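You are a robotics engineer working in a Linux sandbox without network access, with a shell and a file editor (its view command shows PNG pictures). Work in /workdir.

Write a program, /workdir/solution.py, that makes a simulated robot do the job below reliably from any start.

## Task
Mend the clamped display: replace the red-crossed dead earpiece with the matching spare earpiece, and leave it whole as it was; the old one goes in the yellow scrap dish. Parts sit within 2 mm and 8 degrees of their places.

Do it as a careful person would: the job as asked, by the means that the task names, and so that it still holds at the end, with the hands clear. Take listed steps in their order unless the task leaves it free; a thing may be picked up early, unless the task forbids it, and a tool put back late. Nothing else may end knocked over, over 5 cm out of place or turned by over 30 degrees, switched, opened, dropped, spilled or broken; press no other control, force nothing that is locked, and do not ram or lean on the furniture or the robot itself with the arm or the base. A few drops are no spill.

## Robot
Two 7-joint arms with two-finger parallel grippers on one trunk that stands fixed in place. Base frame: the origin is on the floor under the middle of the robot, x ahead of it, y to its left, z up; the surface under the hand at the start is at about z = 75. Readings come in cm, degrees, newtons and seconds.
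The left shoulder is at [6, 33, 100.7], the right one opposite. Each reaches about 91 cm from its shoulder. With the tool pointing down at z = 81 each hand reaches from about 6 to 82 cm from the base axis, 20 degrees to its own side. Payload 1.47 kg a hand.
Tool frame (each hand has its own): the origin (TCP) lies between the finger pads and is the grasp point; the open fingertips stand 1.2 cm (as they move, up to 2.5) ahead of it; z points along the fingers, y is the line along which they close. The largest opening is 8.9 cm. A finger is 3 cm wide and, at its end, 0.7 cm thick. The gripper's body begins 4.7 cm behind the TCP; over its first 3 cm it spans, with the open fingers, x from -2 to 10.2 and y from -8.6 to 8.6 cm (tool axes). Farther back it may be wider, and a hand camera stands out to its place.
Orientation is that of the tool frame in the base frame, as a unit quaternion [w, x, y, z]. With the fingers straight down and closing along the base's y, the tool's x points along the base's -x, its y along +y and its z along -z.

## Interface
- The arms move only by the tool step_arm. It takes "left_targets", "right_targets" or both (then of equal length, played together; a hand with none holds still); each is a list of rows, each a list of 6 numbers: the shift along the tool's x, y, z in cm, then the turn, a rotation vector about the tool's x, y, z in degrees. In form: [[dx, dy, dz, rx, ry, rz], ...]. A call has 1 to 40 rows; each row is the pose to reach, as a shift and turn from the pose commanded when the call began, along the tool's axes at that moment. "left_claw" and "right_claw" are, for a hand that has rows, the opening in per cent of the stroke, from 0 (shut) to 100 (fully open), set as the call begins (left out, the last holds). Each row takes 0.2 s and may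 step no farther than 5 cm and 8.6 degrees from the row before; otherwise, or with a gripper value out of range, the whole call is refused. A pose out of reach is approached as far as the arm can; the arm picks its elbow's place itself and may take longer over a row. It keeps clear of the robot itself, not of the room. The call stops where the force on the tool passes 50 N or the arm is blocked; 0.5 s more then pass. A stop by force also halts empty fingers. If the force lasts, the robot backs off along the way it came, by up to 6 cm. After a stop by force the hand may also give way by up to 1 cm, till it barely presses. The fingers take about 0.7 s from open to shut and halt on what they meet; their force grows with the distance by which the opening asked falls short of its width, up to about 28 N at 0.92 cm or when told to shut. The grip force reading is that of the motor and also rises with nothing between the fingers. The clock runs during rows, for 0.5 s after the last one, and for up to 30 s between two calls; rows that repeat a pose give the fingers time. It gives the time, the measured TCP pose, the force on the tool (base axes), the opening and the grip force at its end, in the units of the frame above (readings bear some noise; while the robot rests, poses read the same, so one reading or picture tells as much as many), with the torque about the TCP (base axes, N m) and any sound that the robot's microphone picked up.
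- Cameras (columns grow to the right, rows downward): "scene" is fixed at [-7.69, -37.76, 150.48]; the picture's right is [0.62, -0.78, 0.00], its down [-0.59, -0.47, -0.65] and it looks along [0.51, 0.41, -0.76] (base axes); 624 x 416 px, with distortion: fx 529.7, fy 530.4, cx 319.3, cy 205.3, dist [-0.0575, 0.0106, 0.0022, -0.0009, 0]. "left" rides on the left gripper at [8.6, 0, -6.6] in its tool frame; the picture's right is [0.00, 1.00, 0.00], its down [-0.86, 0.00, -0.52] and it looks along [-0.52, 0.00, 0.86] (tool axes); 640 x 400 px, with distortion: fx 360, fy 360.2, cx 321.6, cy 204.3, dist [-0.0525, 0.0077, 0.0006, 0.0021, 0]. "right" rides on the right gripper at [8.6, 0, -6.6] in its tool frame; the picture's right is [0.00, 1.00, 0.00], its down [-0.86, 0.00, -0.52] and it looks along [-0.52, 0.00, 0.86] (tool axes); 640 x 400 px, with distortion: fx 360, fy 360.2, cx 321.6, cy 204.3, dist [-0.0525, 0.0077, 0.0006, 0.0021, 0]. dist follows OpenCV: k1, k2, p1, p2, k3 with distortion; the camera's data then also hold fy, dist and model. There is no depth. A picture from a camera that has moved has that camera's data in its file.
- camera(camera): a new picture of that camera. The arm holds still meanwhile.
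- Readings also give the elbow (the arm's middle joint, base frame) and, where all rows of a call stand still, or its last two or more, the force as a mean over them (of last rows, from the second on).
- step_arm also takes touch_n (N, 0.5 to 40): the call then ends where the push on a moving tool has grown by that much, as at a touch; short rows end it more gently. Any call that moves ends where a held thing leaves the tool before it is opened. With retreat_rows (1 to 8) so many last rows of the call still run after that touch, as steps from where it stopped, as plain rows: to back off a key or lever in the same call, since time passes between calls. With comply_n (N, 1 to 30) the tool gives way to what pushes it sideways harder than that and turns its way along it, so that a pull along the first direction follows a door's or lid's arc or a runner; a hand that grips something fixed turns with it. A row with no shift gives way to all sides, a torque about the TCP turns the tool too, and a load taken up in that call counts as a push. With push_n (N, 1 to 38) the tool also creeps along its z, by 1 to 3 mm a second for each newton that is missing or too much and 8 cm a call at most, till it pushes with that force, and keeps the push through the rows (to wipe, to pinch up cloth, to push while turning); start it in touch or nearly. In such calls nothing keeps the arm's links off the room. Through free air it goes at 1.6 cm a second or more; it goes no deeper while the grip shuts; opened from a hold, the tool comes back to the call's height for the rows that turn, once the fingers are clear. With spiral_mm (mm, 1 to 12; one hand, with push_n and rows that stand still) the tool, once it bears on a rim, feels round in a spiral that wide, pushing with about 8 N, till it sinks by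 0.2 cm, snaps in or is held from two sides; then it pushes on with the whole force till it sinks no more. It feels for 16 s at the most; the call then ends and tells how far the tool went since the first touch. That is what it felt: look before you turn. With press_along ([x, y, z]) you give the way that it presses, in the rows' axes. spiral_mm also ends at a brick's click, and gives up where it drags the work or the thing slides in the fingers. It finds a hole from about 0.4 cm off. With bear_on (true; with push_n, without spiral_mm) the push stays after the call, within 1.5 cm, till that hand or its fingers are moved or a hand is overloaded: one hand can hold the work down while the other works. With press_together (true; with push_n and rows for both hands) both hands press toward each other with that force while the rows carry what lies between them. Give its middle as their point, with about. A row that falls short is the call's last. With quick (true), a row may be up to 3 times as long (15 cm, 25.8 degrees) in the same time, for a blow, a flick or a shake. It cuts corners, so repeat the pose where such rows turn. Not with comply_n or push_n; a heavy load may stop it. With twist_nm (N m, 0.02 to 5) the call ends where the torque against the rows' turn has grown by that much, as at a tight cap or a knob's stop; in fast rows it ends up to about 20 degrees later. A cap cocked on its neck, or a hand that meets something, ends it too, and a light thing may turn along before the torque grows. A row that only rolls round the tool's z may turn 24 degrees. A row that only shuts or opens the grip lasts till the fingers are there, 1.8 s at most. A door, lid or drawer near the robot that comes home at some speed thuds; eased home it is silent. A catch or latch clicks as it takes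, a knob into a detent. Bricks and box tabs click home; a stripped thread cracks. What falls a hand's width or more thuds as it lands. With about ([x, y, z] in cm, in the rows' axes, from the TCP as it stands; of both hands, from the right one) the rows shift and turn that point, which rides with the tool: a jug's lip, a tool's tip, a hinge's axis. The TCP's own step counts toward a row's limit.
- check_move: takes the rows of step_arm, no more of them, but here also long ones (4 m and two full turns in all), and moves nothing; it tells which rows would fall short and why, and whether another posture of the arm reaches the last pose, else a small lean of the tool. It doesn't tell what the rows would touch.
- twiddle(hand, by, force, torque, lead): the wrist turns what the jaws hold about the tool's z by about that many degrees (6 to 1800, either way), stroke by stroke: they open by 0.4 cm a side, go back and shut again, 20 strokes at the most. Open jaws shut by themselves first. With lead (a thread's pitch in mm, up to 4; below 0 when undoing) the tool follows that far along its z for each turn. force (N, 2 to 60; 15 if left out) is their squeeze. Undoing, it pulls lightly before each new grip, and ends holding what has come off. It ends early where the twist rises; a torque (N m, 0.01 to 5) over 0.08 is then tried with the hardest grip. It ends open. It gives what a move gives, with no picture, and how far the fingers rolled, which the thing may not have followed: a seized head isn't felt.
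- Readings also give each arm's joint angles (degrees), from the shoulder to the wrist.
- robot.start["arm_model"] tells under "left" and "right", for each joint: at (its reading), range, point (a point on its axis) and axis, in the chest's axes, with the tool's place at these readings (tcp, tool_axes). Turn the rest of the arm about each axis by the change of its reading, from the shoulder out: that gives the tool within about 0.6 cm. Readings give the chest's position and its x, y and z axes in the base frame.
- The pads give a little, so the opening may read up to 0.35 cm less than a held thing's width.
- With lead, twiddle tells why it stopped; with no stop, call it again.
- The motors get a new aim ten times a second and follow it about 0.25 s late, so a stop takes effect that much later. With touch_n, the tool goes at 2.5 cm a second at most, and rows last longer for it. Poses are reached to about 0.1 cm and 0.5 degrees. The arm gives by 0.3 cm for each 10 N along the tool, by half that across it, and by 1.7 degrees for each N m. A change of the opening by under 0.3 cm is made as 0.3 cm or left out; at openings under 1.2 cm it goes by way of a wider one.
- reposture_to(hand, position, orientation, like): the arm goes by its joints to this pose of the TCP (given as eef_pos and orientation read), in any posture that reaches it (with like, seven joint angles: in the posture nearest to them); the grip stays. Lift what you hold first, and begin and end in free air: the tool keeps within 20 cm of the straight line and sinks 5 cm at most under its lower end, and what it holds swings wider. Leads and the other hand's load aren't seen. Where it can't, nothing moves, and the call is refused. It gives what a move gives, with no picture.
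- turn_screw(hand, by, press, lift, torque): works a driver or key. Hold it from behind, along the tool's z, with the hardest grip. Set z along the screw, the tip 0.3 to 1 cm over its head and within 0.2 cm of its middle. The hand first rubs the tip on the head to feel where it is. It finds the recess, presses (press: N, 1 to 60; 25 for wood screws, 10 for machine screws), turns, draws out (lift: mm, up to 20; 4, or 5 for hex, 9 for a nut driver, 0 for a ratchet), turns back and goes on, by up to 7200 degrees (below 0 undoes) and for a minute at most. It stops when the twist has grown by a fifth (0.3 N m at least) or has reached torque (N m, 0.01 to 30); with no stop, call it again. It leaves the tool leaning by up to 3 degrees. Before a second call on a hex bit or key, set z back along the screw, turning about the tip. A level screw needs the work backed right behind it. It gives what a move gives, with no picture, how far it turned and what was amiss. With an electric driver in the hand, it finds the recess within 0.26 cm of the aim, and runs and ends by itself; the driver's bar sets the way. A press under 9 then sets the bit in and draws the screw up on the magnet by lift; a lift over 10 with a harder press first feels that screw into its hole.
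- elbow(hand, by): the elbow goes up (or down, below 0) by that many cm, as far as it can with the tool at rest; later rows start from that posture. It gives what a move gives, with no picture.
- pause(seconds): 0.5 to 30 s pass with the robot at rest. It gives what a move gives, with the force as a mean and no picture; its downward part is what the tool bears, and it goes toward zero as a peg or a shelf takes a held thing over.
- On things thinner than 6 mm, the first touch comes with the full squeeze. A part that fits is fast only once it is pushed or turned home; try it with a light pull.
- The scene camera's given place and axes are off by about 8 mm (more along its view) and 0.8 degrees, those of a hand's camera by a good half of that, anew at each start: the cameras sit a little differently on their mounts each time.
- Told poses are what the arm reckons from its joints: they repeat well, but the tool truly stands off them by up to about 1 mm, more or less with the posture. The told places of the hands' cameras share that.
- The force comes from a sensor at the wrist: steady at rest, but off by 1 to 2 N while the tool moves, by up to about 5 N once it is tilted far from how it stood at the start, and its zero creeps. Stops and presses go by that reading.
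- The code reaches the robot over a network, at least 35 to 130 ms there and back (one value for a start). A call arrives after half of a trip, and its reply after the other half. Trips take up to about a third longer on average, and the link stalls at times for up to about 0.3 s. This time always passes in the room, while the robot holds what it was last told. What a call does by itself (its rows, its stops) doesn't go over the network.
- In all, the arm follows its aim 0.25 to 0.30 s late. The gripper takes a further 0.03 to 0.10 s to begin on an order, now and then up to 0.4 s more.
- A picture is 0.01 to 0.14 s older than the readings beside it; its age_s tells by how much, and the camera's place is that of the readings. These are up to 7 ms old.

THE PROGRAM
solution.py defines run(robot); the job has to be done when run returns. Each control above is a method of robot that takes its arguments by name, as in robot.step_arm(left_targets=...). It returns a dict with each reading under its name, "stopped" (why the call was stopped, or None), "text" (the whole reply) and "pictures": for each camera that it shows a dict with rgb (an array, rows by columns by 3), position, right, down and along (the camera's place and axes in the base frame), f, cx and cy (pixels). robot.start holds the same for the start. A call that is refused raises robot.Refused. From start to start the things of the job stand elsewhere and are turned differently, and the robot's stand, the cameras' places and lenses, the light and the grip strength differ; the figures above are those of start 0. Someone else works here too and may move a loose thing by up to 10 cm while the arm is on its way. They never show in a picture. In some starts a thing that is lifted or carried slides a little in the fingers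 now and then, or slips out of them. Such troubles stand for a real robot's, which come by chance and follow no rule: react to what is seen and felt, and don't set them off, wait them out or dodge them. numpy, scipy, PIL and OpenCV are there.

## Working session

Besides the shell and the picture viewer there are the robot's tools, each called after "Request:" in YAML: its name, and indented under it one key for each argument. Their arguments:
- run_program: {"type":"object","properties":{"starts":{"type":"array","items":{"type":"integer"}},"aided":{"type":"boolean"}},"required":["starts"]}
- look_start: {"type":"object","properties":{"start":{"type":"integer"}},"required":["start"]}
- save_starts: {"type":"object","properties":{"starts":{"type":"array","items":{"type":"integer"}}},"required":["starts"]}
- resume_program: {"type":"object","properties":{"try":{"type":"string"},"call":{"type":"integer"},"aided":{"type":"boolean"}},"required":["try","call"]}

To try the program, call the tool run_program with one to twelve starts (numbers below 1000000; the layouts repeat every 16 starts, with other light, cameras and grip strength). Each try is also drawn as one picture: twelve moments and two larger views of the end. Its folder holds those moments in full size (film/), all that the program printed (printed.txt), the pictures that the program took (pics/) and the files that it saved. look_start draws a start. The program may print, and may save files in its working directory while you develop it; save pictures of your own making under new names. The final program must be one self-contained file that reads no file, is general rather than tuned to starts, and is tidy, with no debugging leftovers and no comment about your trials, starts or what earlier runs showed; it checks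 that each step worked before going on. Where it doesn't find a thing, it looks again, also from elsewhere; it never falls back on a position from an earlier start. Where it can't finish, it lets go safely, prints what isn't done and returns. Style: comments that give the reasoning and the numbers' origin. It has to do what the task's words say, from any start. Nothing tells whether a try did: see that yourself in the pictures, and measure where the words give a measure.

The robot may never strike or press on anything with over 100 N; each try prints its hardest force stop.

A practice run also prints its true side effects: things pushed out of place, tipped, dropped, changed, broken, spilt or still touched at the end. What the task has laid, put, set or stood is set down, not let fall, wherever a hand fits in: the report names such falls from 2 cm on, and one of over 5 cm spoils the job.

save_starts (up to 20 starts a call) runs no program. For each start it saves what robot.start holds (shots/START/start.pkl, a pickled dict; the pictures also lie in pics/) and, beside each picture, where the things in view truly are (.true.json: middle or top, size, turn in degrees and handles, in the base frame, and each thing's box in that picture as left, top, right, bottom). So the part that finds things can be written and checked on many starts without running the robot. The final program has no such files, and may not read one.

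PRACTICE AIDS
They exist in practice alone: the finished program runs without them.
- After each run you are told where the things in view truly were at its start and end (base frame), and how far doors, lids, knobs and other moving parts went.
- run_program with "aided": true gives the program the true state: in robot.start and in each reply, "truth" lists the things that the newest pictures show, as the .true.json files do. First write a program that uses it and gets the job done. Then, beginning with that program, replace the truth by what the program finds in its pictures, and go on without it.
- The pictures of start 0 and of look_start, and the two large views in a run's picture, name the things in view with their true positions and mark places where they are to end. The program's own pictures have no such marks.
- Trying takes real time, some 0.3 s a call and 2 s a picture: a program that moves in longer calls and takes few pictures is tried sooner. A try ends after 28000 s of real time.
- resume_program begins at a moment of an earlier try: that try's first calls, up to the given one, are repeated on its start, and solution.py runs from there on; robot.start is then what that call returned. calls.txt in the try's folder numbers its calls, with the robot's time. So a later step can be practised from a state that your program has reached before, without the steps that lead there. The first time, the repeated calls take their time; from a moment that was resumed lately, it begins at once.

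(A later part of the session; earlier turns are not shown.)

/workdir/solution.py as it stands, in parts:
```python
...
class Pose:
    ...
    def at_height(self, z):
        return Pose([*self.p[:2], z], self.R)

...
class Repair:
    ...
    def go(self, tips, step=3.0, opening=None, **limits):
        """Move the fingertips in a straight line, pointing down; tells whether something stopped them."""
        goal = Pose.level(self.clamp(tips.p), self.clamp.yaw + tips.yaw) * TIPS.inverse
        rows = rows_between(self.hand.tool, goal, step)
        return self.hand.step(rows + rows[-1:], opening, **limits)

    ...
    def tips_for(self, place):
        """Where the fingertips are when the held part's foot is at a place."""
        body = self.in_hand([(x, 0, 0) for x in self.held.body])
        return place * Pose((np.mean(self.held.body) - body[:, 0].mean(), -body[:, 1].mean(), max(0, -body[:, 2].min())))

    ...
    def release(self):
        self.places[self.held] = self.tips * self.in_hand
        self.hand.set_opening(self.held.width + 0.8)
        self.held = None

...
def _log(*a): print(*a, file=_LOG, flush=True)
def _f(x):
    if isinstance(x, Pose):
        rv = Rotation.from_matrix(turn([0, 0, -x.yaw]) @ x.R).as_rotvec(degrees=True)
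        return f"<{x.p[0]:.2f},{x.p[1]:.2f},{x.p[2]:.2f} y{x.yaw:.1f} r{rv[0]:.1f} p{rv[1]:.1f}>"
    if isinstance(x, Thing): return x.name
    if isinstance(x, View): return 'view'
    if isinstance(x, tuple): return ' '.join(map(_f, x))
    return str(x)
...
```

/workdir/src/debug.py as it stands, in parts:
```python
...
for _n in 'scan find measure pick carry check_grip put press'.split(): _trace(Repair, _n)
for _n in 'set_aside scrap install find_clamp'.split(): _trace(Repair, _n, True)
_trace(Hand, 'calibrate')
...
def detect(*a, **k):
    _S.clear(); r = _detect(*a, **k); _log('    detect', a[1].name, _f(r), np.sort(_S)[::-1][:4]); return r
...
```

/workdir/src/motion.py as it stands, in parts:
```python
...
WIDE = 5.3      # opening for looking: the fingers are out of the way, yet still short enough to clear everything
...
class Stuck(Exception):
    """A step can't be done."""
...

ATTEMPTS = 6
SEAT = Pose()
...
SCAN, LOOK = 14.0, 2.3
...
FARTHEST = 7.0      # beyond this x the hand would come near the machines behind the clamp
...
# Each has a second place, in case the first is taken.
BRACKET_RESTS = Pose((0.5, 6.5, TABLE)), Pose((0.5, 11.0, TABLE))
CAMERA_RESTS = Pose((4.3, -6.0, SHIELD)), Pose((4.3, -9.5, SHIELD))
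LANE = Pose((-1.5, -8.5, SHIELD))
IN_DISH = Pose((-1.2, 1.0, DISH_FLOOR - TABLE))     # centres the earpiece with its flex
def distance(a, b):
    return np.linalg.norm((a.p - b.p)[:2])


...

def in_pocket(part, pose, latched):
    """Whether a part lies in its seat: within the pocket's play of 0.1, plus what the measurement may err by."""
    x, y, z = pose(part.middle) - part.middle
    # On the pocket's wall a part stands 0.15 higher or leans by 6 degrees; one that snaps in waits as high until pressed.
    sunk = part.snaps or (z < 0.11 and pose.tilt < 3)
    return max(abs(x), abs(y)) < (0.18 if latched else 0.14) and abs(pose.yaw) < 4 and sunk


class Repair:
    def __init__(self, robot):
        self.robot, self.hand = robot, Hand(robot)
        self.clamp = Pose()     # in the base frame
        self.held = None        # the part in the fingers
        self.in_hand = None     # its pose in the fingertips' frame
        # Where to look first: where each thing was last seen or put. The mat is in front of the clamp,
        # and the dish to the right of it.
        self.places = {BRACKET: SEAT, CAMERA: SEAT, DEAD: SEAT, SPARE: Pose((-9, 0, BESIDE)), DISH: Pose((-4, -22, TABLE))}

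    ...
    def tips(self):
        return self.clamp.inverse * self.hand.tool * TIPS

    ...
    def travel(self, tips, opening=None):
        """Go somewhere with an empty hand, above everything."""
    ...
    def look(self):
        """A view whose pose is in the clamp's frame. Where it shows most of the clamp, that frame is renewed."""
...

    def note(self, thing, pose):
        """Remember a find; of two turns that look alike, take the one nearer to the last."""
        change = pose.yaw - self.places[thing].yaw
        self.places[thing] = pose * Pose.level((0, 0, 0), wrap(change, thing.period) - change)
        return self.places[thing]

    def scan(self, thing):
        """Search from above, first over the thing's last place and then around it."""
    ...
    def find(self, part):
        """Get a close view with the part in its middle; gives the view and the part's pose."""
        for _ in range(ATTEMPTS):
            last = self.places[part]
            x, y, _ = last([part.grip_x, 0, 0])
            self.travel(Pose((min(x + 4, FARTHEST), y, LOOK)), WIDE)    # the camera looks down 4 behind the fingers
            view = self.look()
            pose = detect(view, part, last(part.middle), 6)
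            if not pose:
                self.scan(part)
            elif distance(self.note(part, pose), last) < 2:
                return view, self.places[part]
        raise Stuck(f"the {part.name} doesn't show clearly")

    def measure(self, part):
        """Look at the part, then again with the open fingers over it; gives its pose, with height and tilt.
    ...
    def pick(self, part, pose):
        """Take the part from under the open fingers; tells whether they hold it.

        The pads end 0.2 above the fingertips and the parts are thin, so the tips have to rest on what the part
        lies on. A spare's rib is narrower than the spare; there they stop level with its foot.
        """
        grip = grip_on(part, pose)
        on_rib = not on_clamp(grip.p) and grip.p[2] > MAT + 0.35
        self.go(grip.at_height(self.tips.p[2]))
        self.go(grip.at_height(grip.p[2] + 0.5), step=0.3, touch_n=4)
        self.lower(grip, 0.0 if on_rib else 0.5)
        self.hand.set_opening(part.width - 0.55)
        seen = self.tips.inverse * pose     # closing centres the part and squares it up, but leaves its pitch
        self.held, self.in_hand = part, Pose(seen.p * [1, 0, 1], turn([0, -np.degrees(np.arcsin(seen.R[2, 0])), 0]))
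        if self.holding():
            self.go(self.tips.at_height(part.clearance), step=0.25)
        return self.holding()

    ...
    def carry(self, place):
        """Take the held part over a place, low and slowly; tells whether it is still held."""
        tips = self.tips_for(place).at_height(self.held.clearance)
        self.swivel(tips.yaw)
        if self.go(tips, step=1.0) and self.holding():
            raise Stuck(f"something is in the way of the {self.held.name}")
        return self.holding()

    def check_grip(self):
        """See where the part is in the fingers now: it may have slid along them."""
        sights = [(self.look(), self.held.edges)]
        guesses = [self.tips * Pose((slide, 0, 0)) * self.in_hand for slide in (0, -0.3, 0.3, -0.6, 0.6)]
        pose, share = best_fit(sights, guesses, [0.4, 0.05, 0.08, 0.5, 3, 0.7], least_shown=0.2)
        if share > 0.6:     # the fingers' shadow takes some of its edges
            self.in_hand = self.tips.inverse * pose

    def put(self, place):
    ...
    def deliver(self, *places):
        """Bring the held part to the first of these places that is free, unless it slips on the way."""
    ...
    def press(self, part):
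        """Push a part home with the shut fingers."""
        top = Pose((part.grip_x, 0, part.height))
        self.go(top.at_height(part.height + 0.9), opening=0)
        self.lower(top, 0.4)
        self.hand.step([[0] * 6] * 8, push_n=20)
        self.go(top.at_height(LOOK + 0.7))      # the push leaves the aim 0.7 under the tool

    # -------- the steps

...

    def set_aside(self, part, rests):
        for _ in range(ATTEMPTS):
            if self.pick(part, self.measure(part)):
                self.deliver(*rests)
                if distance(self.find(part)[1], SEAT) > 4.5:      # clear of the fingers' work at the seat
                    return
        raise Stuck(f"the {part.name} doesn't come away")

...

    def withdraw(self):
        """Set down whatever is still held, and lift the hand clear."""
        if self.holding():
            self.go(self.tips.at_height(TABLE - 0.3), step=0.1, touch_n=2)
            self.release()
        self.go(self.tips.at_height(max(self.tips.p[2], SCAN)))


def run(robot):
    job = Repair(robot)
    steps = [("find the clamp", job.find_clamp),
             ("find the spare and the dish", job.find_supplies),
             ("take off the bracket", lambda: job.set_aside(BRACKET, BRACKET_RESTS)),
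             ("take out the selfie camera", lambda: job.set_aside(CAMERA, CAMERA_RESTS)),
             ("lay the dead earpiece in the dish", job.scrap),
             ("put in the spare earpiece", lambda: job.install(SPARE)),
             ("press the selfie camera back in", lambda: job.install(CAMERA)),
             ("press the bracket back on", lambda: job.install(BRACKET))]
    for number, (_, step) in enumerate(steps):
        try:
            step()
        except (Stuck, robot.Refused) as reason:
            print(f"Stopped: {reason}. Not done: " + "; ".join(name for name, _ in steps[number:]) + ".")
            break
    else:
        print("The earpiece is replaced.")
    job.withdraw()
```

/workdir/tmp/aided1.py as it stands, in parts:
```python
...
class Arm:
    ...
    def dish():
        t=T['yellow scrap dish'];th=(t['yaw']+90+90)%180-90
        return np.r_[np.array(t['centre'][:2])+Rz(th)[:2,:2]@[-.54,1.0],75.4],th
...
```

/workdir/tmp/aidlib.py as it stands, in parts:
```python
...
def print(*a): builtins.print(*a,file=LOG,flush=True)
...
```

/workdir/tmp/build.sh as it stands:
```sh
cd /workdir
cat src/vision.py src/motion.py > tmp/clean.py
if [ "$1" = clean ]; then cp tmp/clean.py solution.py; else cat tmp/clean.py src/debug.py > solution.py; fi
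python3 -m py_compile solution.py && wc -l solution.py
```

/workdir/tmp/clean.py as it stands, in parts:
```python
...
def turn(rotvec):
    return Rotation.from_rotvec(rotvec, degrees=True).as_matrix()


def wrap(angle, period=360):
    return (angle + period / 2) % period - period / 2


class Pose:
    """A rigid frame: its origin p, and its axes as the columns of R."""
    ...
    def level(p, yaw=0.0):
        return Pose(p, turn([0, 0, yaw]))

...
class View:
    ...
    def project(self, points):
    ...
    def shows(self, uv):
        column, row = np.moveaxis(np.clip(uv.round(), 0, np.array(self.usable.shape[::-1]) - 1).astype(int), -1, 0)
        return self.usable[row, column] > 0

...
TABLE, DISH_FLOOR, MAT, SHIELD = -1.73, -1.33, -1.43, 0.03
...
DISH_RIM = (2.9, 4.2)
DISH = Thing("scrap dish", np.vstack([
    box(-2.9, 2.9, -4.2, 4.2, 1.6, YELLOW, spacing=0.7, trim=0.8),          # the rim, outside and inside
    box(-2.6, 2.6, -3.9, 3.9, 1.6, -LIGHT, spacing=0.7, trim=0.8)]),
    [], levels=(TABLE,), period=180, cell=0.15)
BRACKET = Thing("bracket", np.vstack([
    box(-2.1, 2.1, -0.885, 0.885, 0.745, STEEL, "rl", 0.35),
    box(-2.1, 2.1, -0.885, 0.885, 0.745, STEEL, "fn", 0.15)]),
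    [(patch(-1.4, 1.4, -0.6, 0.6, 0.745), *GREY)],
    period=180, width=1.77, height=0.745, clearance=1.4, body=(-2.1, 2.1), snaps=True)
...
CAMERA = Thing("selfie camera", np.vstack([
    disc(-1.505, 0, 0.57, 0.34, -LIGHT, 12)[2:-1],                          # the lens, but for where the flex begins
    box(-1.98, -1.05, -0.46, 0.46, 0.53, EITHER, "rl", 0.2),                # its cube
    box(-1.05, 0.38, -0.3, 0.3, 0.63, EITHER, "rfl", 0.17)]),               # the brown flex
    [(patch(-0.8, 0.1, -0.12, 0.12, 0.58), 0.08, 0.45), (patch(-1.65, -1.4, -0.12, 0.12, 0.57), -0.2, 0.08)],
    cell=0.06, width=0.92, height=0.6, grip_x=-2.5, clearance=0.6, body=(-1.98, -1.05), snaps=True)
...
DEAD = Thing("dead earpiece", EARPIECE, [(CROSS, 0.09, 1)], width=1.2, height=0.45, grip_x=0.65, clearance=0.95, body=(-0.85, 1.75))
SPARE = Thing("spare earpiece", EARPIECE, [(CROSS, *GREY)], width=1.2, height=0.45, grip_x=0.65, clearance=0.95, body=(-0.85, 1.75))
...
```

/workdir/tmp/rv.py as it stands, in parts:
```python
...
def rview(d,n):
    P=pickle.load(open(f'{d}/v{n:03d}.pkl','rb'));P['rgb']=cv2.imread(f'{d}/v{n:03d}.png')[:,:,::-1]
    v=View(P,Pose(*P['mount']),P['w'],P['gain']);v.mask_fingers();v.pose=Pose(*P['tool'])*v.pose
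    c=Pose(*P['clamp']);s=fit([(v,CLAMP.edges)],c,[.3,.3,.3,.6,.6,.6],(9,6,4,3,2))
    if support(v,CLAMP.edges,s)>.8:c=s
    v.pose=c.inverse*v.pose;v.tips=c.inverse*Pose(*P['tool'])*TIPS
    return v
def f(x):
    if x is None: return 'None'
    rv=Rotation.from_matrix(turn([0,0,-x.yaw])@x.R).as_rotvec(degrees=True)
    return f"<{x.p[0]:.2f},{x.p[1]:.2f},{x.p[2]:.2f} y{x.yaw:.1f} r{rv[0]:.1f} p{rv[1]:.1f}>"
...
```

```bash
cd /workdir; cat > tmp/cg.py <<'EOF'
import sys,re,glob; sys.path.insert(0,'/workdir/tmp')
from rv import *
def P(s):
    m=re.search(r'<([-\d.]+),([-\d.]+),([-\d.]+) y([-\d.]+) r([-\d.]+) p([-\d.]+)>',s); a=list(map(float,m.groups()))
    return Pose(a[:3],turn([0,0,a[3]])@turn([a[4],a[5],0]))
def cases(pat):
  for d in sorted(glob.glob(pat)):
    L=open(d+'/log.txt').read().split('\n')
    for i,l in enumerate(L):
        if '< check_grip' in l:
            pk=[x for x in L[:i] if '< pick' in x][-1]; n=int([x for x in L[:i] if x.startswith('    pic')][-1].split()[1])
            part={'spare':SPARE,'selfie':CAMERA,'bracket':BRACKET}[pk.split()[2]]
            j=next(k for k in range(i,len(L)) if '< put' in L[k])
            res=next(x for x in L[j:] if '< measure' in x)
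            yield dict(d=d,n=n,part=part,pick=P(pk.split('in_hand')[1]),chk=P(l.split('in_hand')[1]),rel=P(L[j-2]),res=P(res.split('=')[1]),share=float(L[i+1].split()[1]))
if __name__=='__main__':
  for nm in (SPARE,CAMERA,BRACKET):
    for c in cases('runs/01[78]*'):
        if c['part'] is nm: print(c['d'][5:],c['n'],nm.name[:5],'pick',f(c['pick']),'chk',f(c['chk']),c['share'],'rel',c['rel'].p,'res',f(c['res']))
EOF
python3 tmp/cg.py
```

```text
017_start16 20 spare pick <-0.55,0.00,0.07 y0.0 r0.0 p1.0> chk <-0.54,0.02,-0.01 y-0.1 r0.0 p0.7> 0.86 rel [ 0.58 -0.01  0.14] res <-0.01,0.01,-0.02 y-0.2 r0.4 p-0.3>
017_start20 21 spare pick <-0.66,0.00,-0.02 y0.0 r0.0 p0.4> chk <-0.60,0.01,-0.03 y0.1 r-0.0 p0.4> 0.88 rel [0.62 0.01 0.13] res <0.02,0.03,-0.00 y-0.1 r-0.1 p0.1>
017_start21 22 spare pick <-0.63,-0.00,0.05 y0.0 r0.0 p0.0> chk <-0.48,0.01,-0.03 y-0.4 r0.0 p-0.2> 0.87 rel [ 0.49 -0.    0.12] res <-0.01,-0.03,-0.01 y-0.1 r0.1 p0.1>
017_start25 20 spare pick <-0.60,-0.00,0.00 y0.0 r0.0 p-0.1> chk <-0.48,0.02,-0.03 y-0.2 r-0.0 p0.3> 0.9 rel [0.47 0.01 0.15] res <-0.01,-0.02,0.00 y-0.0 r0.4 p-0.1>
017_start26 20 spare pick <-0.65,-0.00,0.03 y0.0 r0.0 p0.2> chk <-0.57,-0.02,0.05 y-0.2 r0.2 p-0.6> 0.71 rel [0.59 0.01 0.14] res <-0.04,-0.02,0.01 y-0.0 r0.4 p-0.1>
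017_start29 20 spare pick <-0.64,0.00,0.01 y0.0 r0.0 p0.3> chk <-0.64,0.01,-0.02 y0.1 r0.0 p0.3> 0.78 rel [ 0.62 -0.03  0.11] res <-0.03,-0.02,0.02 y0.1 r0.1 p0.1>
018_start32 37 spare pick <-0.61,0.00,0.03 y0.0 r0.0 p-0.1> chk <-0.38,0.06,-0.04 y-0.2 r-0.2 p-0.9> 0.79 rel [ 0.35 -0.07  0.13] res <-0.31,0.05,0.14 y-0.4 r0.1 p2.8>
018_start32 40 spare pick <-0.67,0.00,-0.06 y0.0 r0.0 p2.9> chk <-0.66,0.00,-0.11 y0.1 r0.1 p2.6> 0.93 rel [0.67 0.01 0.19] res <-0.01,0.02,-0.02 y-0.2 r0.1 p0.1>
018_start33 21 spare pick <-0.64,0.00,-0.07 y0.0 r0.0 p-0.8> chk <-0.58,0.02,-0.09 y0.0 r-0.2 p-0.9> 0.81 rel [ 0.57 -0.02  0.13] res <0.02,-0.01,-0.02 y0.0 r0.2 p0.2>
018_start34 21 spare pick <-0.62,-0.00,-0.00 y0.0 r0.0 p0.7> chk <-0.50,-0.00,-0.03 y0.2 r0.0 p0.6> 0.84 rel [0.46 0.01 0.16] res <0.04,0.01,-0.04 y-0.1 r0.0 p-0.1>
018_start35 21 spare pick <-0.67,0.00,-0.03 y0.0 r0.0 p0.4> chk <-0.54,0.01,-0.07 y-0.1 r0.1 p-0.6> 0.9 rel [ 0.51 -0.02  0.13] res <-0.15,0.00,0.13 y-0.1 r0.3 p2.4>
018_start36 22 spare pick <-0.63,0.00,-0.00 y0.0 r0.0 p0.9> chk <-0.48,0.02,-0.12 y-0.1 r0.0 p-0.3> 0.9 rel [ 0.51 -0.04  0.16] res <-0.01,0.01,-0.00 y0.1 r0.1 p0.1>
018_start37 21 spare pick <-0.62,0.00,0.07 y0.0 r0.0 p0.9> chk <-0.55,0.02,0.02 y-0.3 r-0.1 p0.1> 0.9 rel [0.52 0.   0.14] res <-0.03,-0.02,0.02 y0.2 r0.1 p0.1>
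018_start38 21 spare pick <-0.74,0.00,0.02 y0.0 r0.0 p0.7> chk <-0.65,0.01,-0.03 y-0.3 r0.0 p0.3> 0.88 rel [ 0.65 -0.01  0.12] res <0.01,0.00,-0.01 y0.2 r-0.2 p-0.0>
018_start39 21 spare pick <-0.63,-0.00,0.04 y0.0 r0.0 p0.0> chk <-0.45,0.02,-0.01 y-0.2 r-0.0 p0.1> 0.9 rel [0.45 0.02 0.17] res <-0.16,0.04,0.13 y-0.2 r-0.2 p2.4>
018_start39 24 spare pick <-0.68,0.00,-0.04 y0.0 r0.0 p2.5> chk <-0.60,0.02,-0.11 y0.0 r0.1 p2.0> 0.95 rel [ 0.61 -0.01  0.15] res <0.01,0.02,-0.01 y-0.0 r0.2 p-0.1>
018_start40 21 spare pick <-0.63,0.00,0.02 y0.0 r0.0 p0.1> chk <-0.53,0.01,-0.08 y-0.2 r0.1 p-0.0> 0.83 rel [0.55 0.03 0.14] res <0.01,0.02,-0.01 y0.1 r0.1 p-0.0>
018_start41 21 spare pick <-0.65,0.00,0.04 y0.0 r0.0 p0.4> chk <-0.61,0.01,0.03 y-0.1 r-0.0 p0.1> 0.9 rel [ 0.6  -0.02  0.14] res <-0.02,0.01,0.01 y-0.4 r0.3 p0.3>
018_start42 25 spare pick <-0.61,-0.00,0.06 y0.0 r0.0 p0.0> chk <-0.50,-0.02,0.08 y-0.0 r0.1 p-0.2> 0.74 rel [ 0.51 -0.02  0.15] res <-0.02,0.01,0.03 y-1.2 r0.0 p0.3>
018_start43 21 spare pick <-0.63,0.00,0.04 y0.0 r0.0 p0.4> chk <-0.48,0.02,-0.03 y-0.4 r0.0 p-0.3> 0.9 rel [ 0.51 -0.02  0.2 ] res <0.01,0.02,-0.02 y-0.4 r0.3 p-0.4>
017_start16 25 selfi pick <2.47,-0.00,-0.09 y0.0 r0.0 p0.3> chk <2.54,-0.01,-0.11 y-0.1 r0.0 p-0.2> 0.93 rel [-2.52 -0.02  0.18] res <-0.04,-0.01,0.11 y0.3 r0.4 p0.1>
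017_start20 26 selfi pick <2.48,0.00,-0.08 y0.0 r0.0 p-0.6> chk <2.52,0.00,-0.06 y-0.2 r-0.0 p0.2> 0.97 rel [-2.52 -0.05  0.31] res <-0.00,-0.01,0.08 y0.6 r0.8 p-0.4>
017_start21 27 selfi pick <2.45,0.00,-0.10 y0.0 r0.0 p0.1> chk <2.45,0.00,-0.10 y0.0 r0.0 p0.1> 0.69 rel [-2.44 -0.01  0.31] res <-0.05,-0.00,0.12 y0.0 r1.3 p0.0>
017_start25 25 selfi pick <2.52,0.00,-0.09 y0.0 r0.0 p-0.1> chk <2.48,-0.00,-0.05 y0.0 r0.0 p0.1> 0.79 rel [-2.45  0.03  0.15] res <0.04,0.02,0.08 y-0.1 r-0.2 p-0.4>
017_start26 25 selfi pick <2.52,0.00,-0.10 y0.0 r0.0 p-0.2> chk <2.52,0.00,-0.10 y0.0 r0.0 p-0.2> 0.69 rel [-2.55 -0.    0.14] res <-0.02,-0.03,0.10 y0.1 r0.3 p-0.3>
017_start29 25 selfi pick <2.52,0.00,-0.03 y0.0 r0.0 p-0.4> chk <2.58,-0.00,-0.06 y0.3 r-0.0 p-0.8> 0.86 rel [-2.53  0.01  0.13] res <-0.04,0.01,0.10 y-0.0 r-0.5 p0.6>
018_start32 46 selfi pick <2.54,0.00,-0.16 y0.0 r0.0 p-1.0> chk <2.50,0.01,-0.15 y0.7 r0.0 p0.0> 0.9 rel [-2.46 -0.01  0.39] res <0.03,-0.01,0.11 y0.5 r-0.1 p-0.2>
018_start33 26 selfi pick <2.50,0.00,-0.10 y0.0 r0.0 p-0.5> chk <2.55,0.00,-0.11 y0.1 r-0.0 p-0.8> 0.79 rel [-2.53  0.03  0.32] res <-0.01,0.08,0.11 y2.0 r0.4 p0.1>
018_start34 26 selfi pick <2.51,-0.00,-0.08 y0.0 r0.0 p-0.7> chk <2.48,-0.01,-0.06 y-0.3 r-0.0 p-0.3> 0.93 rel [-2.5  -0.01  0.29] res <-0.02,0.03,0.11 y0.6 r-0.5 p-0.5>
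018_start35 26 selfi pick <2.45,0.00,-0.07 y0.0 r0.0 p-0.1> chk <2.41,0.00,-0.01 y0.2 r0.0 p-0.5> 0.83 rel [-2.43 -0.02  0.53] res <0.06,-0.01,0.09 y0.1 r-0.7 p-0.6>
018_start35 31 selfi pick <2.46,-0.00,-0.07 y0.0 r0.0 p0.2> chk <2.63,0.01,-0.02 y0.4 r0.0 p-2.9> 0.9 rel [-2.6  -0.    0.29] res <0.04,-0.00,0.09 y-0.4 r0.9 p-0.2>
018_start36 27 selfi pick <2.51,0.00,-0.13 y0.0 r0.0 p-0.1> chk <2.59,0.01,-0.12 y0.0 r0.0 p-0.2> 0.69 rel [-2.59 -0.04  0.38] res <0.04,0.01,0.10 y0.3 r-0.7 p-0.4>
018_start37 26 selfi pick <2.47,0.00,-0.12 y0.0 r0.0 p-0.3> chk <2.50,-0.01,-0.10 y-0.1 r-0.0 p0.3> 0.93 rel [-2.5   0.03  0.12] res <0.01,0.02,0.06 y0.0 r-0.7 p0.0>
018_start38 26 selfi pick <2.47,-0.00,-0.10 y0.0 r0.0 p0.0> chk <2.55,-0.02,-0.11 y0.3 r-0.0 p-0.8> 0.91 rel [-2.56  0.04  0.35] res <0.03,0.02,0.10 y1.3 r-0.4 p0.1>
018_start38 31 selfi pick <2.49,-0.00,-0.16 y0.0 r0.0 p0.2> chk <2.49,-0.01,-0.16 y-0.1 r-0.0 p-0.4> 0.93 rel [-2.5  -0.02  0.3 ] res <-0.02,-0.03,0.11 y-0.1 r0.8 p0.2>
018_start39 29 selfi pick <2.48,0.00,-0.06 y0.0 r0.0 p0.1> chk <2.42,0.01,-0.02 y0.4 r0.0 p0.2> 0.9 rel [-2.43  0.03  0.31] res <0.04,0.02,0.10 y0.4 r0.0 p0.2>
018_start40 26 selfi pick <2.50,-0.00,-0.06 y0.0 r0.0 p-0.8> chk <2.44,0.01,-0.01 y0.4 r0.0 p-0.5> 0.93 rel [-2.41  0.01  0.31] res <0.03,0.00,0.11 y0.2 r0.2 p-0.1>
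018_start41 26 selfi pick <2.48,0.00,-0.02 y0.0 r0.0 p-0.8> chk <2.23,-0.00,-0.05 y0.1 r-0.0 p1.2> 0.83 rel [-2.29  0.02  0.29] res <0.02,-0.00,0.10 y0.1 r0.1 p-0.1>
018_start42 30 selfi pick <2.53,0.00,-0.09 y0.0 r0.0 p0.0> chk <2.56,0.01,-0.09 y0.2 r-0.0 p-0.1> 0.9 rel [-2.55  0.03  0.16] res <-0.01,0.02,0.09 y0.2 r-0.3 p-0.3>
018_start43 26 selfi pick <2.50,-0.00,-0.11 y0.0 r0.0 p0.5> chk <2.52,-0.00,-0.07 y0.3 r0.0 p0.9> 1.0 rel [-2.52  0.03  0.15] res <-0.02,0.03,0.11 y0.0 r0.0 p0.2>
017_start16 32 brack pick <0.03,0.00,-0.05 y0.0 r0.0 p-0.6> chk <-0.09,-0.01,-0.05 y-0.1 r-0.5 p-0.0> 1.0 rel [0.09 0.01 0.13] res <0.09,-0.00,0.06 y0.1 r-0.4 p-1.4>
017_start20 33 brack pick <0.03,-0.00,-0.03 y0.0 r0.0 p-0.8> chk <0.06,0.00,-0.06 y0.1 r-0.1 p-0.8> 1.0 rel [-0.04  0.03  0.13] res <0.09,0.03,0.03 y-0.3 r0.0 p-1.3>
017_start21 34 brack pick <0.02,0.00,-0.04 y0.0 r0.0 p-0.5> chk <0.03,-0.02,-0.03 y-0.3 r-0.2 p-1.4> 0.82 rel [-0.05  0.05  0.32] res <0.03,0.02,0.10 y-0.3 r-0.6 p-0.7>
017_start25 32 brack pick <-0.01,0.00,-0.03 y0.0 r0.0 p-0.1> chk <0.01,0.01,0.01 y0.0 r0.0 p-1.7> 1.0 rel [-0.03 -0.03  0.31] res <0.04,-0.04,0.06 y-0.1 r-0.3 p-1.1>
017_start26 32 brack pick <0.03,0.00,-0.02 y0.0 r0.0 p0.0> chk <-0.01,-0.00,-0.02 y0.2 r-0.6 p0.6> 0.96 rel [0.02 0.03 0.31] res <0.06,0.02,0.07 y-0.8 r-0.4 p-1.0>
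017_start29 32 brack pick <-0.04,0.00,-0.03 y0.0 r0.0 p-1.4> chk <-0.02,-0.01,-0.00 y0.0 r-0.2 p-1.5> 0.83 rel [-0.01  0.03  0.14] res <0.01,0.03,0.13 y-0.0 r0.1 p-0.6>
018_start32 53 brack pick <0.02,-0.00,-0.12 y0.0 r0.0 p-0.9> chk <0.02,-0.01,-0.10 y0.0 r0.0 p-0.7> 1.0 rel [-0.03 -0.02  0.14] res <0.01,-0.02,0.08 y0.1 r-0.4 p-1.1>
018_start33 33 brack pick <-0.04,-0.00,-0.04 y0.0 r0.0 p-0.8> chk <-0.05,-0.00,-0.06 y0.1 r-0.3 p0.2> 1.0 rel [ 0.07 -0.03  0.15] res <0.09,-0.04,0.05 y0.0 r-0.6 p-1.3>
018_start34 33 brack pick <0.02,0.00,-0.14 y0.0 r0.0 p-0.5> chk <0.06,-0.01,-0.06 y-0.3 r0.2 p-1.8> 1.0 rel [-0.03  0.03  0.34] res <-0.02,0.01,0.10 y-0.2 r0.2 p-0.8>
018_start35 38 brack pick <0.02,0.00,0.01 y0.0 r0.0 p-0.7> chk <-0.08,-0.01,0.00 y0.1 r-0.3 p-0.0> 1.0 rel [0.06 0.01 0.28] res <0.04,0.03,0.08 y0.0 r-0.1 p-1.3>
018_start36 34 brack pick <0.03,0.00,-0.00 y0.0 r0.0 p-0.1> chk <0.00,0.00,0.01 y0.3 r-0.1 p0.6> 1.0 rel [-0.02  0.03  0.28] res <0.06,0.02,0.08 y0.1 r0.1 p-0.9>
018_start37 33 brack pick <0.00,0.00,-0.07 y0.0 r0.0 p-0.5> chk <0.01,-0.01,-0.05 y-0.2 r0.1 p-0.2> 1.0 rel [-0.05 -0.    0.16] res <0.01,-0.03,0.08 y-0.2 r-0.2 p-1.2>
018_start38 38 brack pick <-0.01,-0.00,-0.01 y0.0 r0.0 p-0.7> chk <-0.07,-0.01,-0.01 y-0.2 r-0.1 p0.0> 1.0 rel [0.04 0.02 0.14] res <0.07,0.01,0.09 y-0.1 r-0.4 p-0.9>
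018_start39 36 brack pick <-0.02,-0.00,0.03 y0.0 r0.0 p-0.6> chk <0.01,0.01,0.04 y0.3 r-0.1 p-1.0> 0.93 rel [-0.03 -0.02  0.16] res <0.02,-0.04,0.14 y-0.0 r0.3 p-1.1>
018_start40 33 brack pick <0.01,0.00,0.07 y0.0 r0.0 p-0.1> chk <-0.04,-0.01,0.11 y-0.3 r-0.2 p-1.3> 0.85 rel [0.   0.02 0.29] res <0.01,0.02,0.09 y0.5 r-0.0 p-0.9>
018_start41 33 brack pick <-0.00,-0.00,-0.14 y0.0 r0.0 p-1.4> chk <-0.03,-0.00,-0.10 y0.0 r-0.3 p-1.2> 1.0 rel [0.06 0.01 0.17] res <0.04,-0.02,0.05 y-0.3 r-0.3 p-1.0>
018_start42 37 brack pick <-0.01,0.00,-0.04 y0.0 r0.0 p-0.5> chk <-0.01,0.00,-0.02 y0.1 r-0.1 p-0.1> 1.0 rel [0.02 0.01 0.17] res <0.08,-0.01,0.09 y0.0 r-0.4 p-0.7>
018_start43 33 brack pick <0.06,-0.00,-0.04 y0.0 r0.0 p-0.6> chk <-0.03,-0.01,-0.02 y-0.2 r-0.3 p0.4> 1.0 rel [0.02 0.01 0.14] res <0.05,0.01,0.14 y-0.1 r-0.3 p-0.4>
```

```bash
cd /workdir; python3 - <<'EOF'
import sys; sys.path.insert(0,'/workdir/tmp')
from cg import *
ims=[]
for c in cases('runs/018*'):
    if c['part'] is SPARE and (c['d'][-2:],c['n']) in (('32',37),('39',21),('35',21)):
        v=rview(c['d'],c['n'])
        col=[]
        for k in ('pick','chk'):
            pose=v.tips*c[k]; sc=6
            im=cv2.resize(gam(v.rgb,.55),None,fx=sc,fy=sc,interpolation=cv2.INTER_CUBIC)
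            uv=v.project(pose(SPARE.edges[:,:3])); sh=v.shows(uv)
            for a,s in zip((uv+.5)*sc-.5,sh): cv2.circle(im,tuple(np.round(a).astype(int)),2,(0,255,0) if s else (0,0,255),-1)
            m=(v.project((v.tips*c['pick'])(np.array([[0.9,-.4,.4]])))[0]*sc).round()
            col.append(cv2.getRectSubPix(im,(600,560),tuple(map(float,m))))
        ims.append(np.vstack(col))
cv2.imwrite('tmp/o.png',np.hstack(ims))
EOF
```

```text
(no output)
```

View /workdir/tmp/o.png

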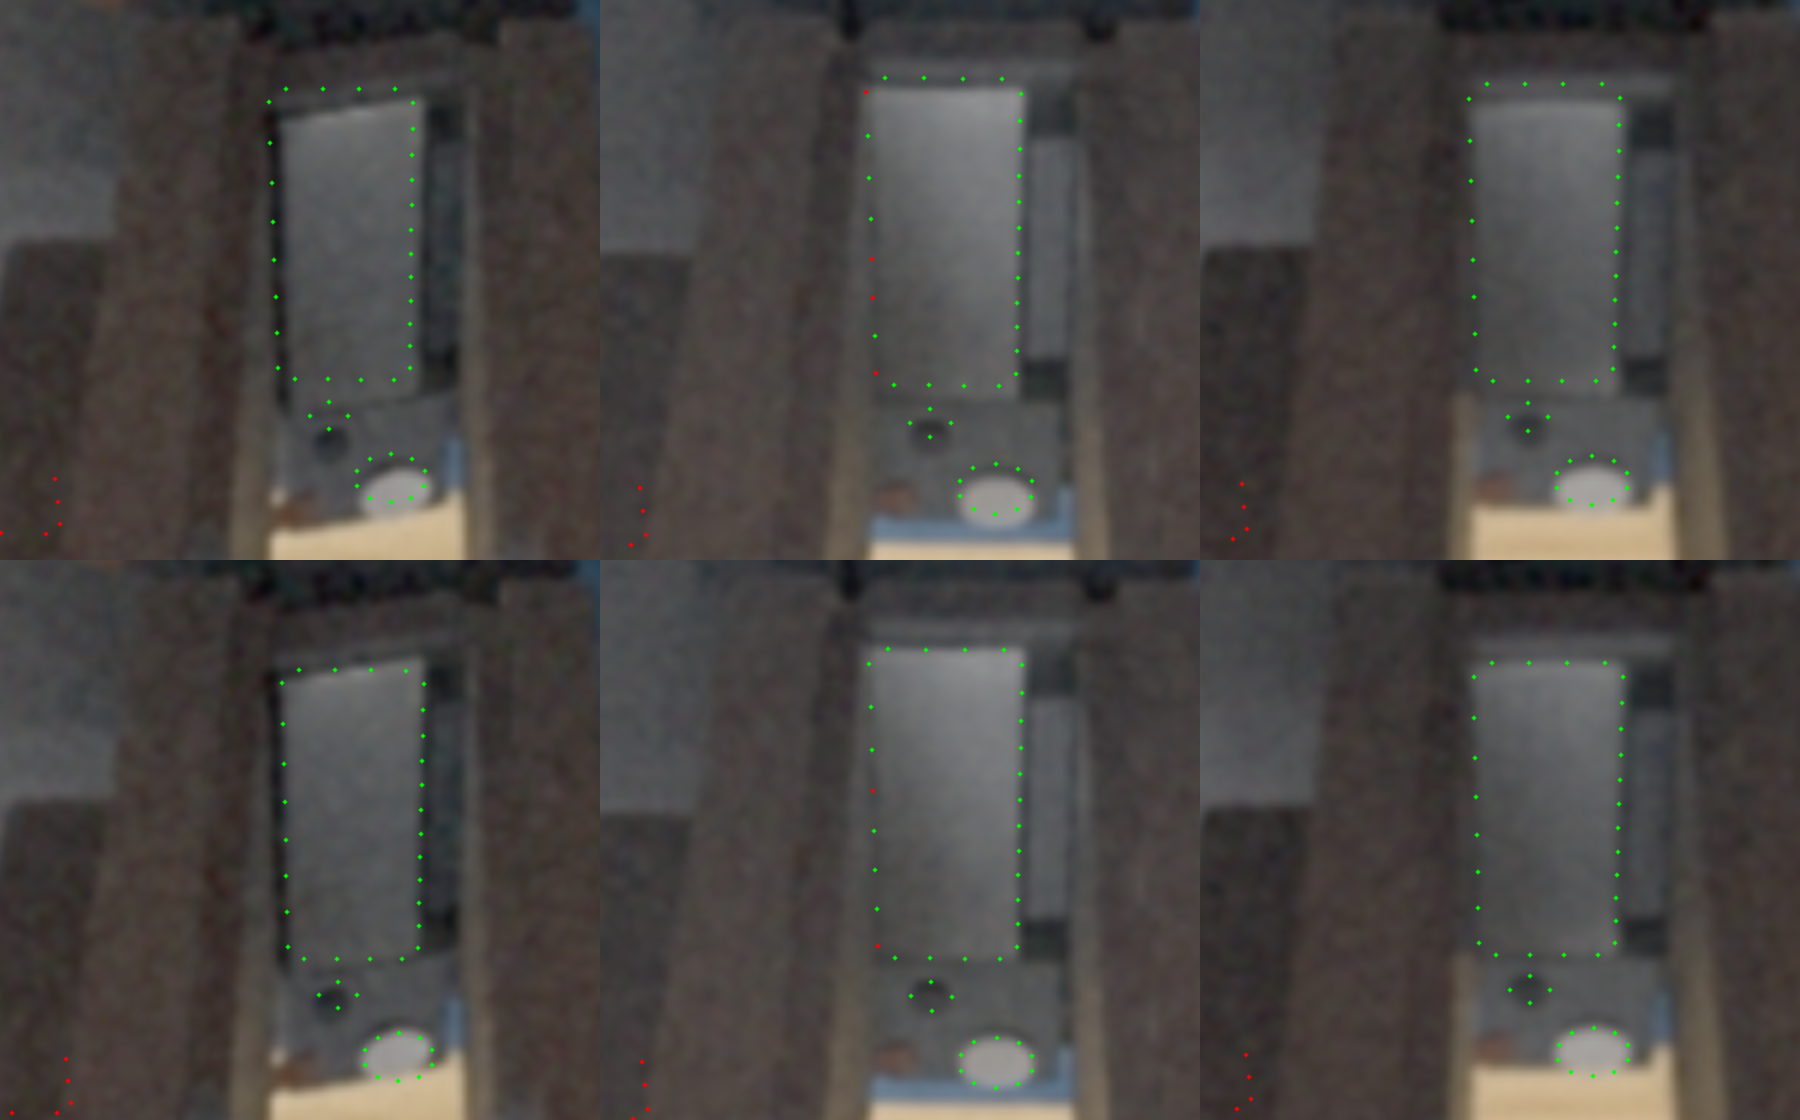

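```bash
cd /workdir; python3 - <<'EOF'
p='src/motion.py'; s=open(p).read()
def rep(a,b):
    global s
    assert s.count(a)==1,(s.count(a),a)
    s=s.replace(a,b)

rep('ATTEMPTS = 6','ATTEMPTS = 8')
rep('''BRACKET_RESTS = Pose((0.5, 6.5, TABLE)), Pose((0.5, 11.0, TABLE))
CAMERA_RESTS = Pose((4.3, -6.0, SHIELD)), Pose((4.3, -9.5, SHIELD))
''','''RESTS = {BRACKET: (Pose((0.5, 6.5, TABLE)), Pose((0.5, 11.0, TABLE))),
         CAMERA: (Pose((4.3, -6.0, SHIELD)), Pose((4.3, -9.5, SHIELD)))}
''')
i=s.index('def in_pocket'); j=s.index('class Repair:')
s=s[:i]+'''def near_seat(part, pose):
    """Whether a part reaches into the room that the fingers and the earpiece's flex need around the seat."""
    return (abs(pose(part.edges[:, :3])[:, :2]) < [4.5, 3.0]).all(1).any()


def in_pocket(part, pose):
    """Whether a part lies in its seat. Of the 0.2 and 8 degrees allowed, a quarter is kept for measuring error."""
    centred = np.linalg.norm((pose(part.middle) - part.middle)[:2]) < 0.15 and abs(pose.yaw) < 6
    # On the pocket's wall a corner stands 0.15 high; a part that snaps in waits as high until it is pressed.
    corners = pose([(x, side * part.width / 2, 0) for x in part.body for side in (-1, 1)])
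    return centred and (part.snaps or corners[:, 2].max() < 0.1)


'''+s[j:]
rep('''        self.in_hand = None     # its pose in the fingertips' frame
''','''        self.in_hand = None     # its pose in the fingertips' frame
        self.waiting = []       # the parts that have been set aside
''')
rep('''        if share > 0.6:     # the fingers' shadow takes some of its edges
            self.in_hand = self.tips.inverse * pose
''','''        seen = self.tips.inverse * pose
        # The fingers' shadow takes some of its edges. The squeeze lifts a part by up to 0.2, which looks like a slide.
        if share > 0.6 and distance(seen, self.in_hand) > 0.2:
            self.in_hand = seen
''')
i=s.index('    def set_aside'); j=s.index('    def withdraw')
s=s[:i]+'''    def set_aside(self, part):
        for _ in range(ATTEMPTS):
            if not near_seat(part, self.find(part)[1]):
                return
            if self.pick(part, self.measure(part)):
                self.deliver(*RESTS[part])
        raise Stuck(f"the {part.name} doesn't come away")

    def take_off(self, part):
        self.set_aside(part)
        self.waiting.append(part)

    def clear_seat(self):
        """Set aside again any waiting part that someone has moved next to the seat."""
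        if self.waiting:
            view = self.look_at(SEAT.p)
            for part in self.waiting:
                pose = detect(view, part, SEAT.p, 6)
                if pose and near_seat(part, pose):
                    self.set_aside(part)

    def scrap(self):
        """Lay the dead earpiece in the dish. If that has been moved meanwhile, the next round sees it."""
        for _ in range(ATTEMPTS):
            dish, (_, pose) = self.scan(DISH), self.find(DEAD)
            if (abs((dish.inverse * pose)(DEAD.edges[:, :3])[:, :2]) < DISH_RIM).all():
                return
            self.clear_seat()
            square = dish * Pose.level((0, 0, 0), wrap(dish.yaw, 90) - dish.yaw)    # along whichever side is nearer to x
            if self.pick(DEAD, self.measure(DEAD)) and (not near_seat(DEAD, pose) or self.carry(LANE)):
                self.deliver(square * IN_DISH, LANE)
        raise Stuck("the dead earpiece doesn't get into the dish")

    def install(self, part):
        """Put a part in its seat, and press it home if it is one that snaps in."""
        if part in self.waiting:
            self.waiting.remove(part)
        for _ in range(ATTEMPTS):
            self.hand.latched = False
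            self.clear_seat()
            if not self.pick(part, self.measure(part)):
                continue
            self.deliver(SEAT)
            if in_pocket(part, self.measure(part)) and (not part.snaps or self.press(part)):
                return
        raise Stuck(f"the {part.name} doesn't go home")

'''+s[j:]
rep('job.set_aside(BRACKET, BRACKET_RESTS)','job.take_off(BRACKET)')
rep('job.set_aside(CAMERA, CAMERA_RESTS)','job.take_off(CAMERA)')
rep('''        """Push a part home with the shut fingers."""''','''        """Push a part home with the shut fingers; tells whether it was heard to snap in and still lies right."""''')
rep('''      # the push leaves the aim 0.7 under the tool
''','''      # the push leaves the aim 0.7 under the tool
        return self.hand.latched and in_pocket(part, self.measure(part))
''')
rep('''    def note(self, thing, pose):''','''    def look_at(self, point):
        """A close view of a point. The camera looks down 4 behind the fingers."""
        self.travel(Pose((min(point[0] + 4, FARTHEST), point[1], LOOK)), WIDE)
        return self.look()

    def note(self, thing, pose):''')
rep('''            x, y, _ = last([part.grip_x, 0, 0])
            self.travel(Pose((min(x + 4, FARTHEST), y, LOOK)), WIDE)    # the camera looks down 4 behind the fingers
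            view = self.look()
''','''            view = self.look_at(last([part.grip_x, 0, 0]))
''')
open(p,'w').write(s)
p='src/debug.py'; s=open(p).read()
rep("'set_aside scrap install find_clamp'","'set_aside scrap install find_clamp'")
open(p,'w').write(s)
EOF
bash tmp/build.sh
```

```text
850 solution.py
```

```bash
cd /workdir; cat > src/inject.py <<'EOF'


# ======== practice only: let go on purpose somewhere along a carry
_rng = []; _dropped = set(); _carry = Repair.carry; _stepname = ['']
def _c(self, place):
    if not _rng: _rng.append(np.random.default_rng(int(self.robot.start['pictures']['right']['rgb'].sum()) + 1))
    key = (self.held.name, place is SEAT)
    if key not in _dropped and _rng[0].random() < 0.6:
        _dropped.add(key)
        a, b = self.tips, self.tips_for(place).at_height(self.held.clearance); k = _rng[0].uniform(0.1, 1)
        self.go(Pose.level(a.p + k * (b.p - a.p), a.yaw + k * wrap(b.yaw - a.yaw)), step=1.0)
        _log('    INJECT left the tool', _f(self.tips))
        self.go(Pose.level(a.p + min(1, k + .2) * (b.p - a.p), self.tips.yaw), step=1.0, opening=self.held.width + 0.5)
        self.release()
        return False
    return _carry(self, place)
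Repair.carry = _c
EOF
cat solution.py src/inject.py > tmp/s.py && cp tmp/s.py solution.py; python3 -m py_compile solution.py
```

```text
(no output)
```

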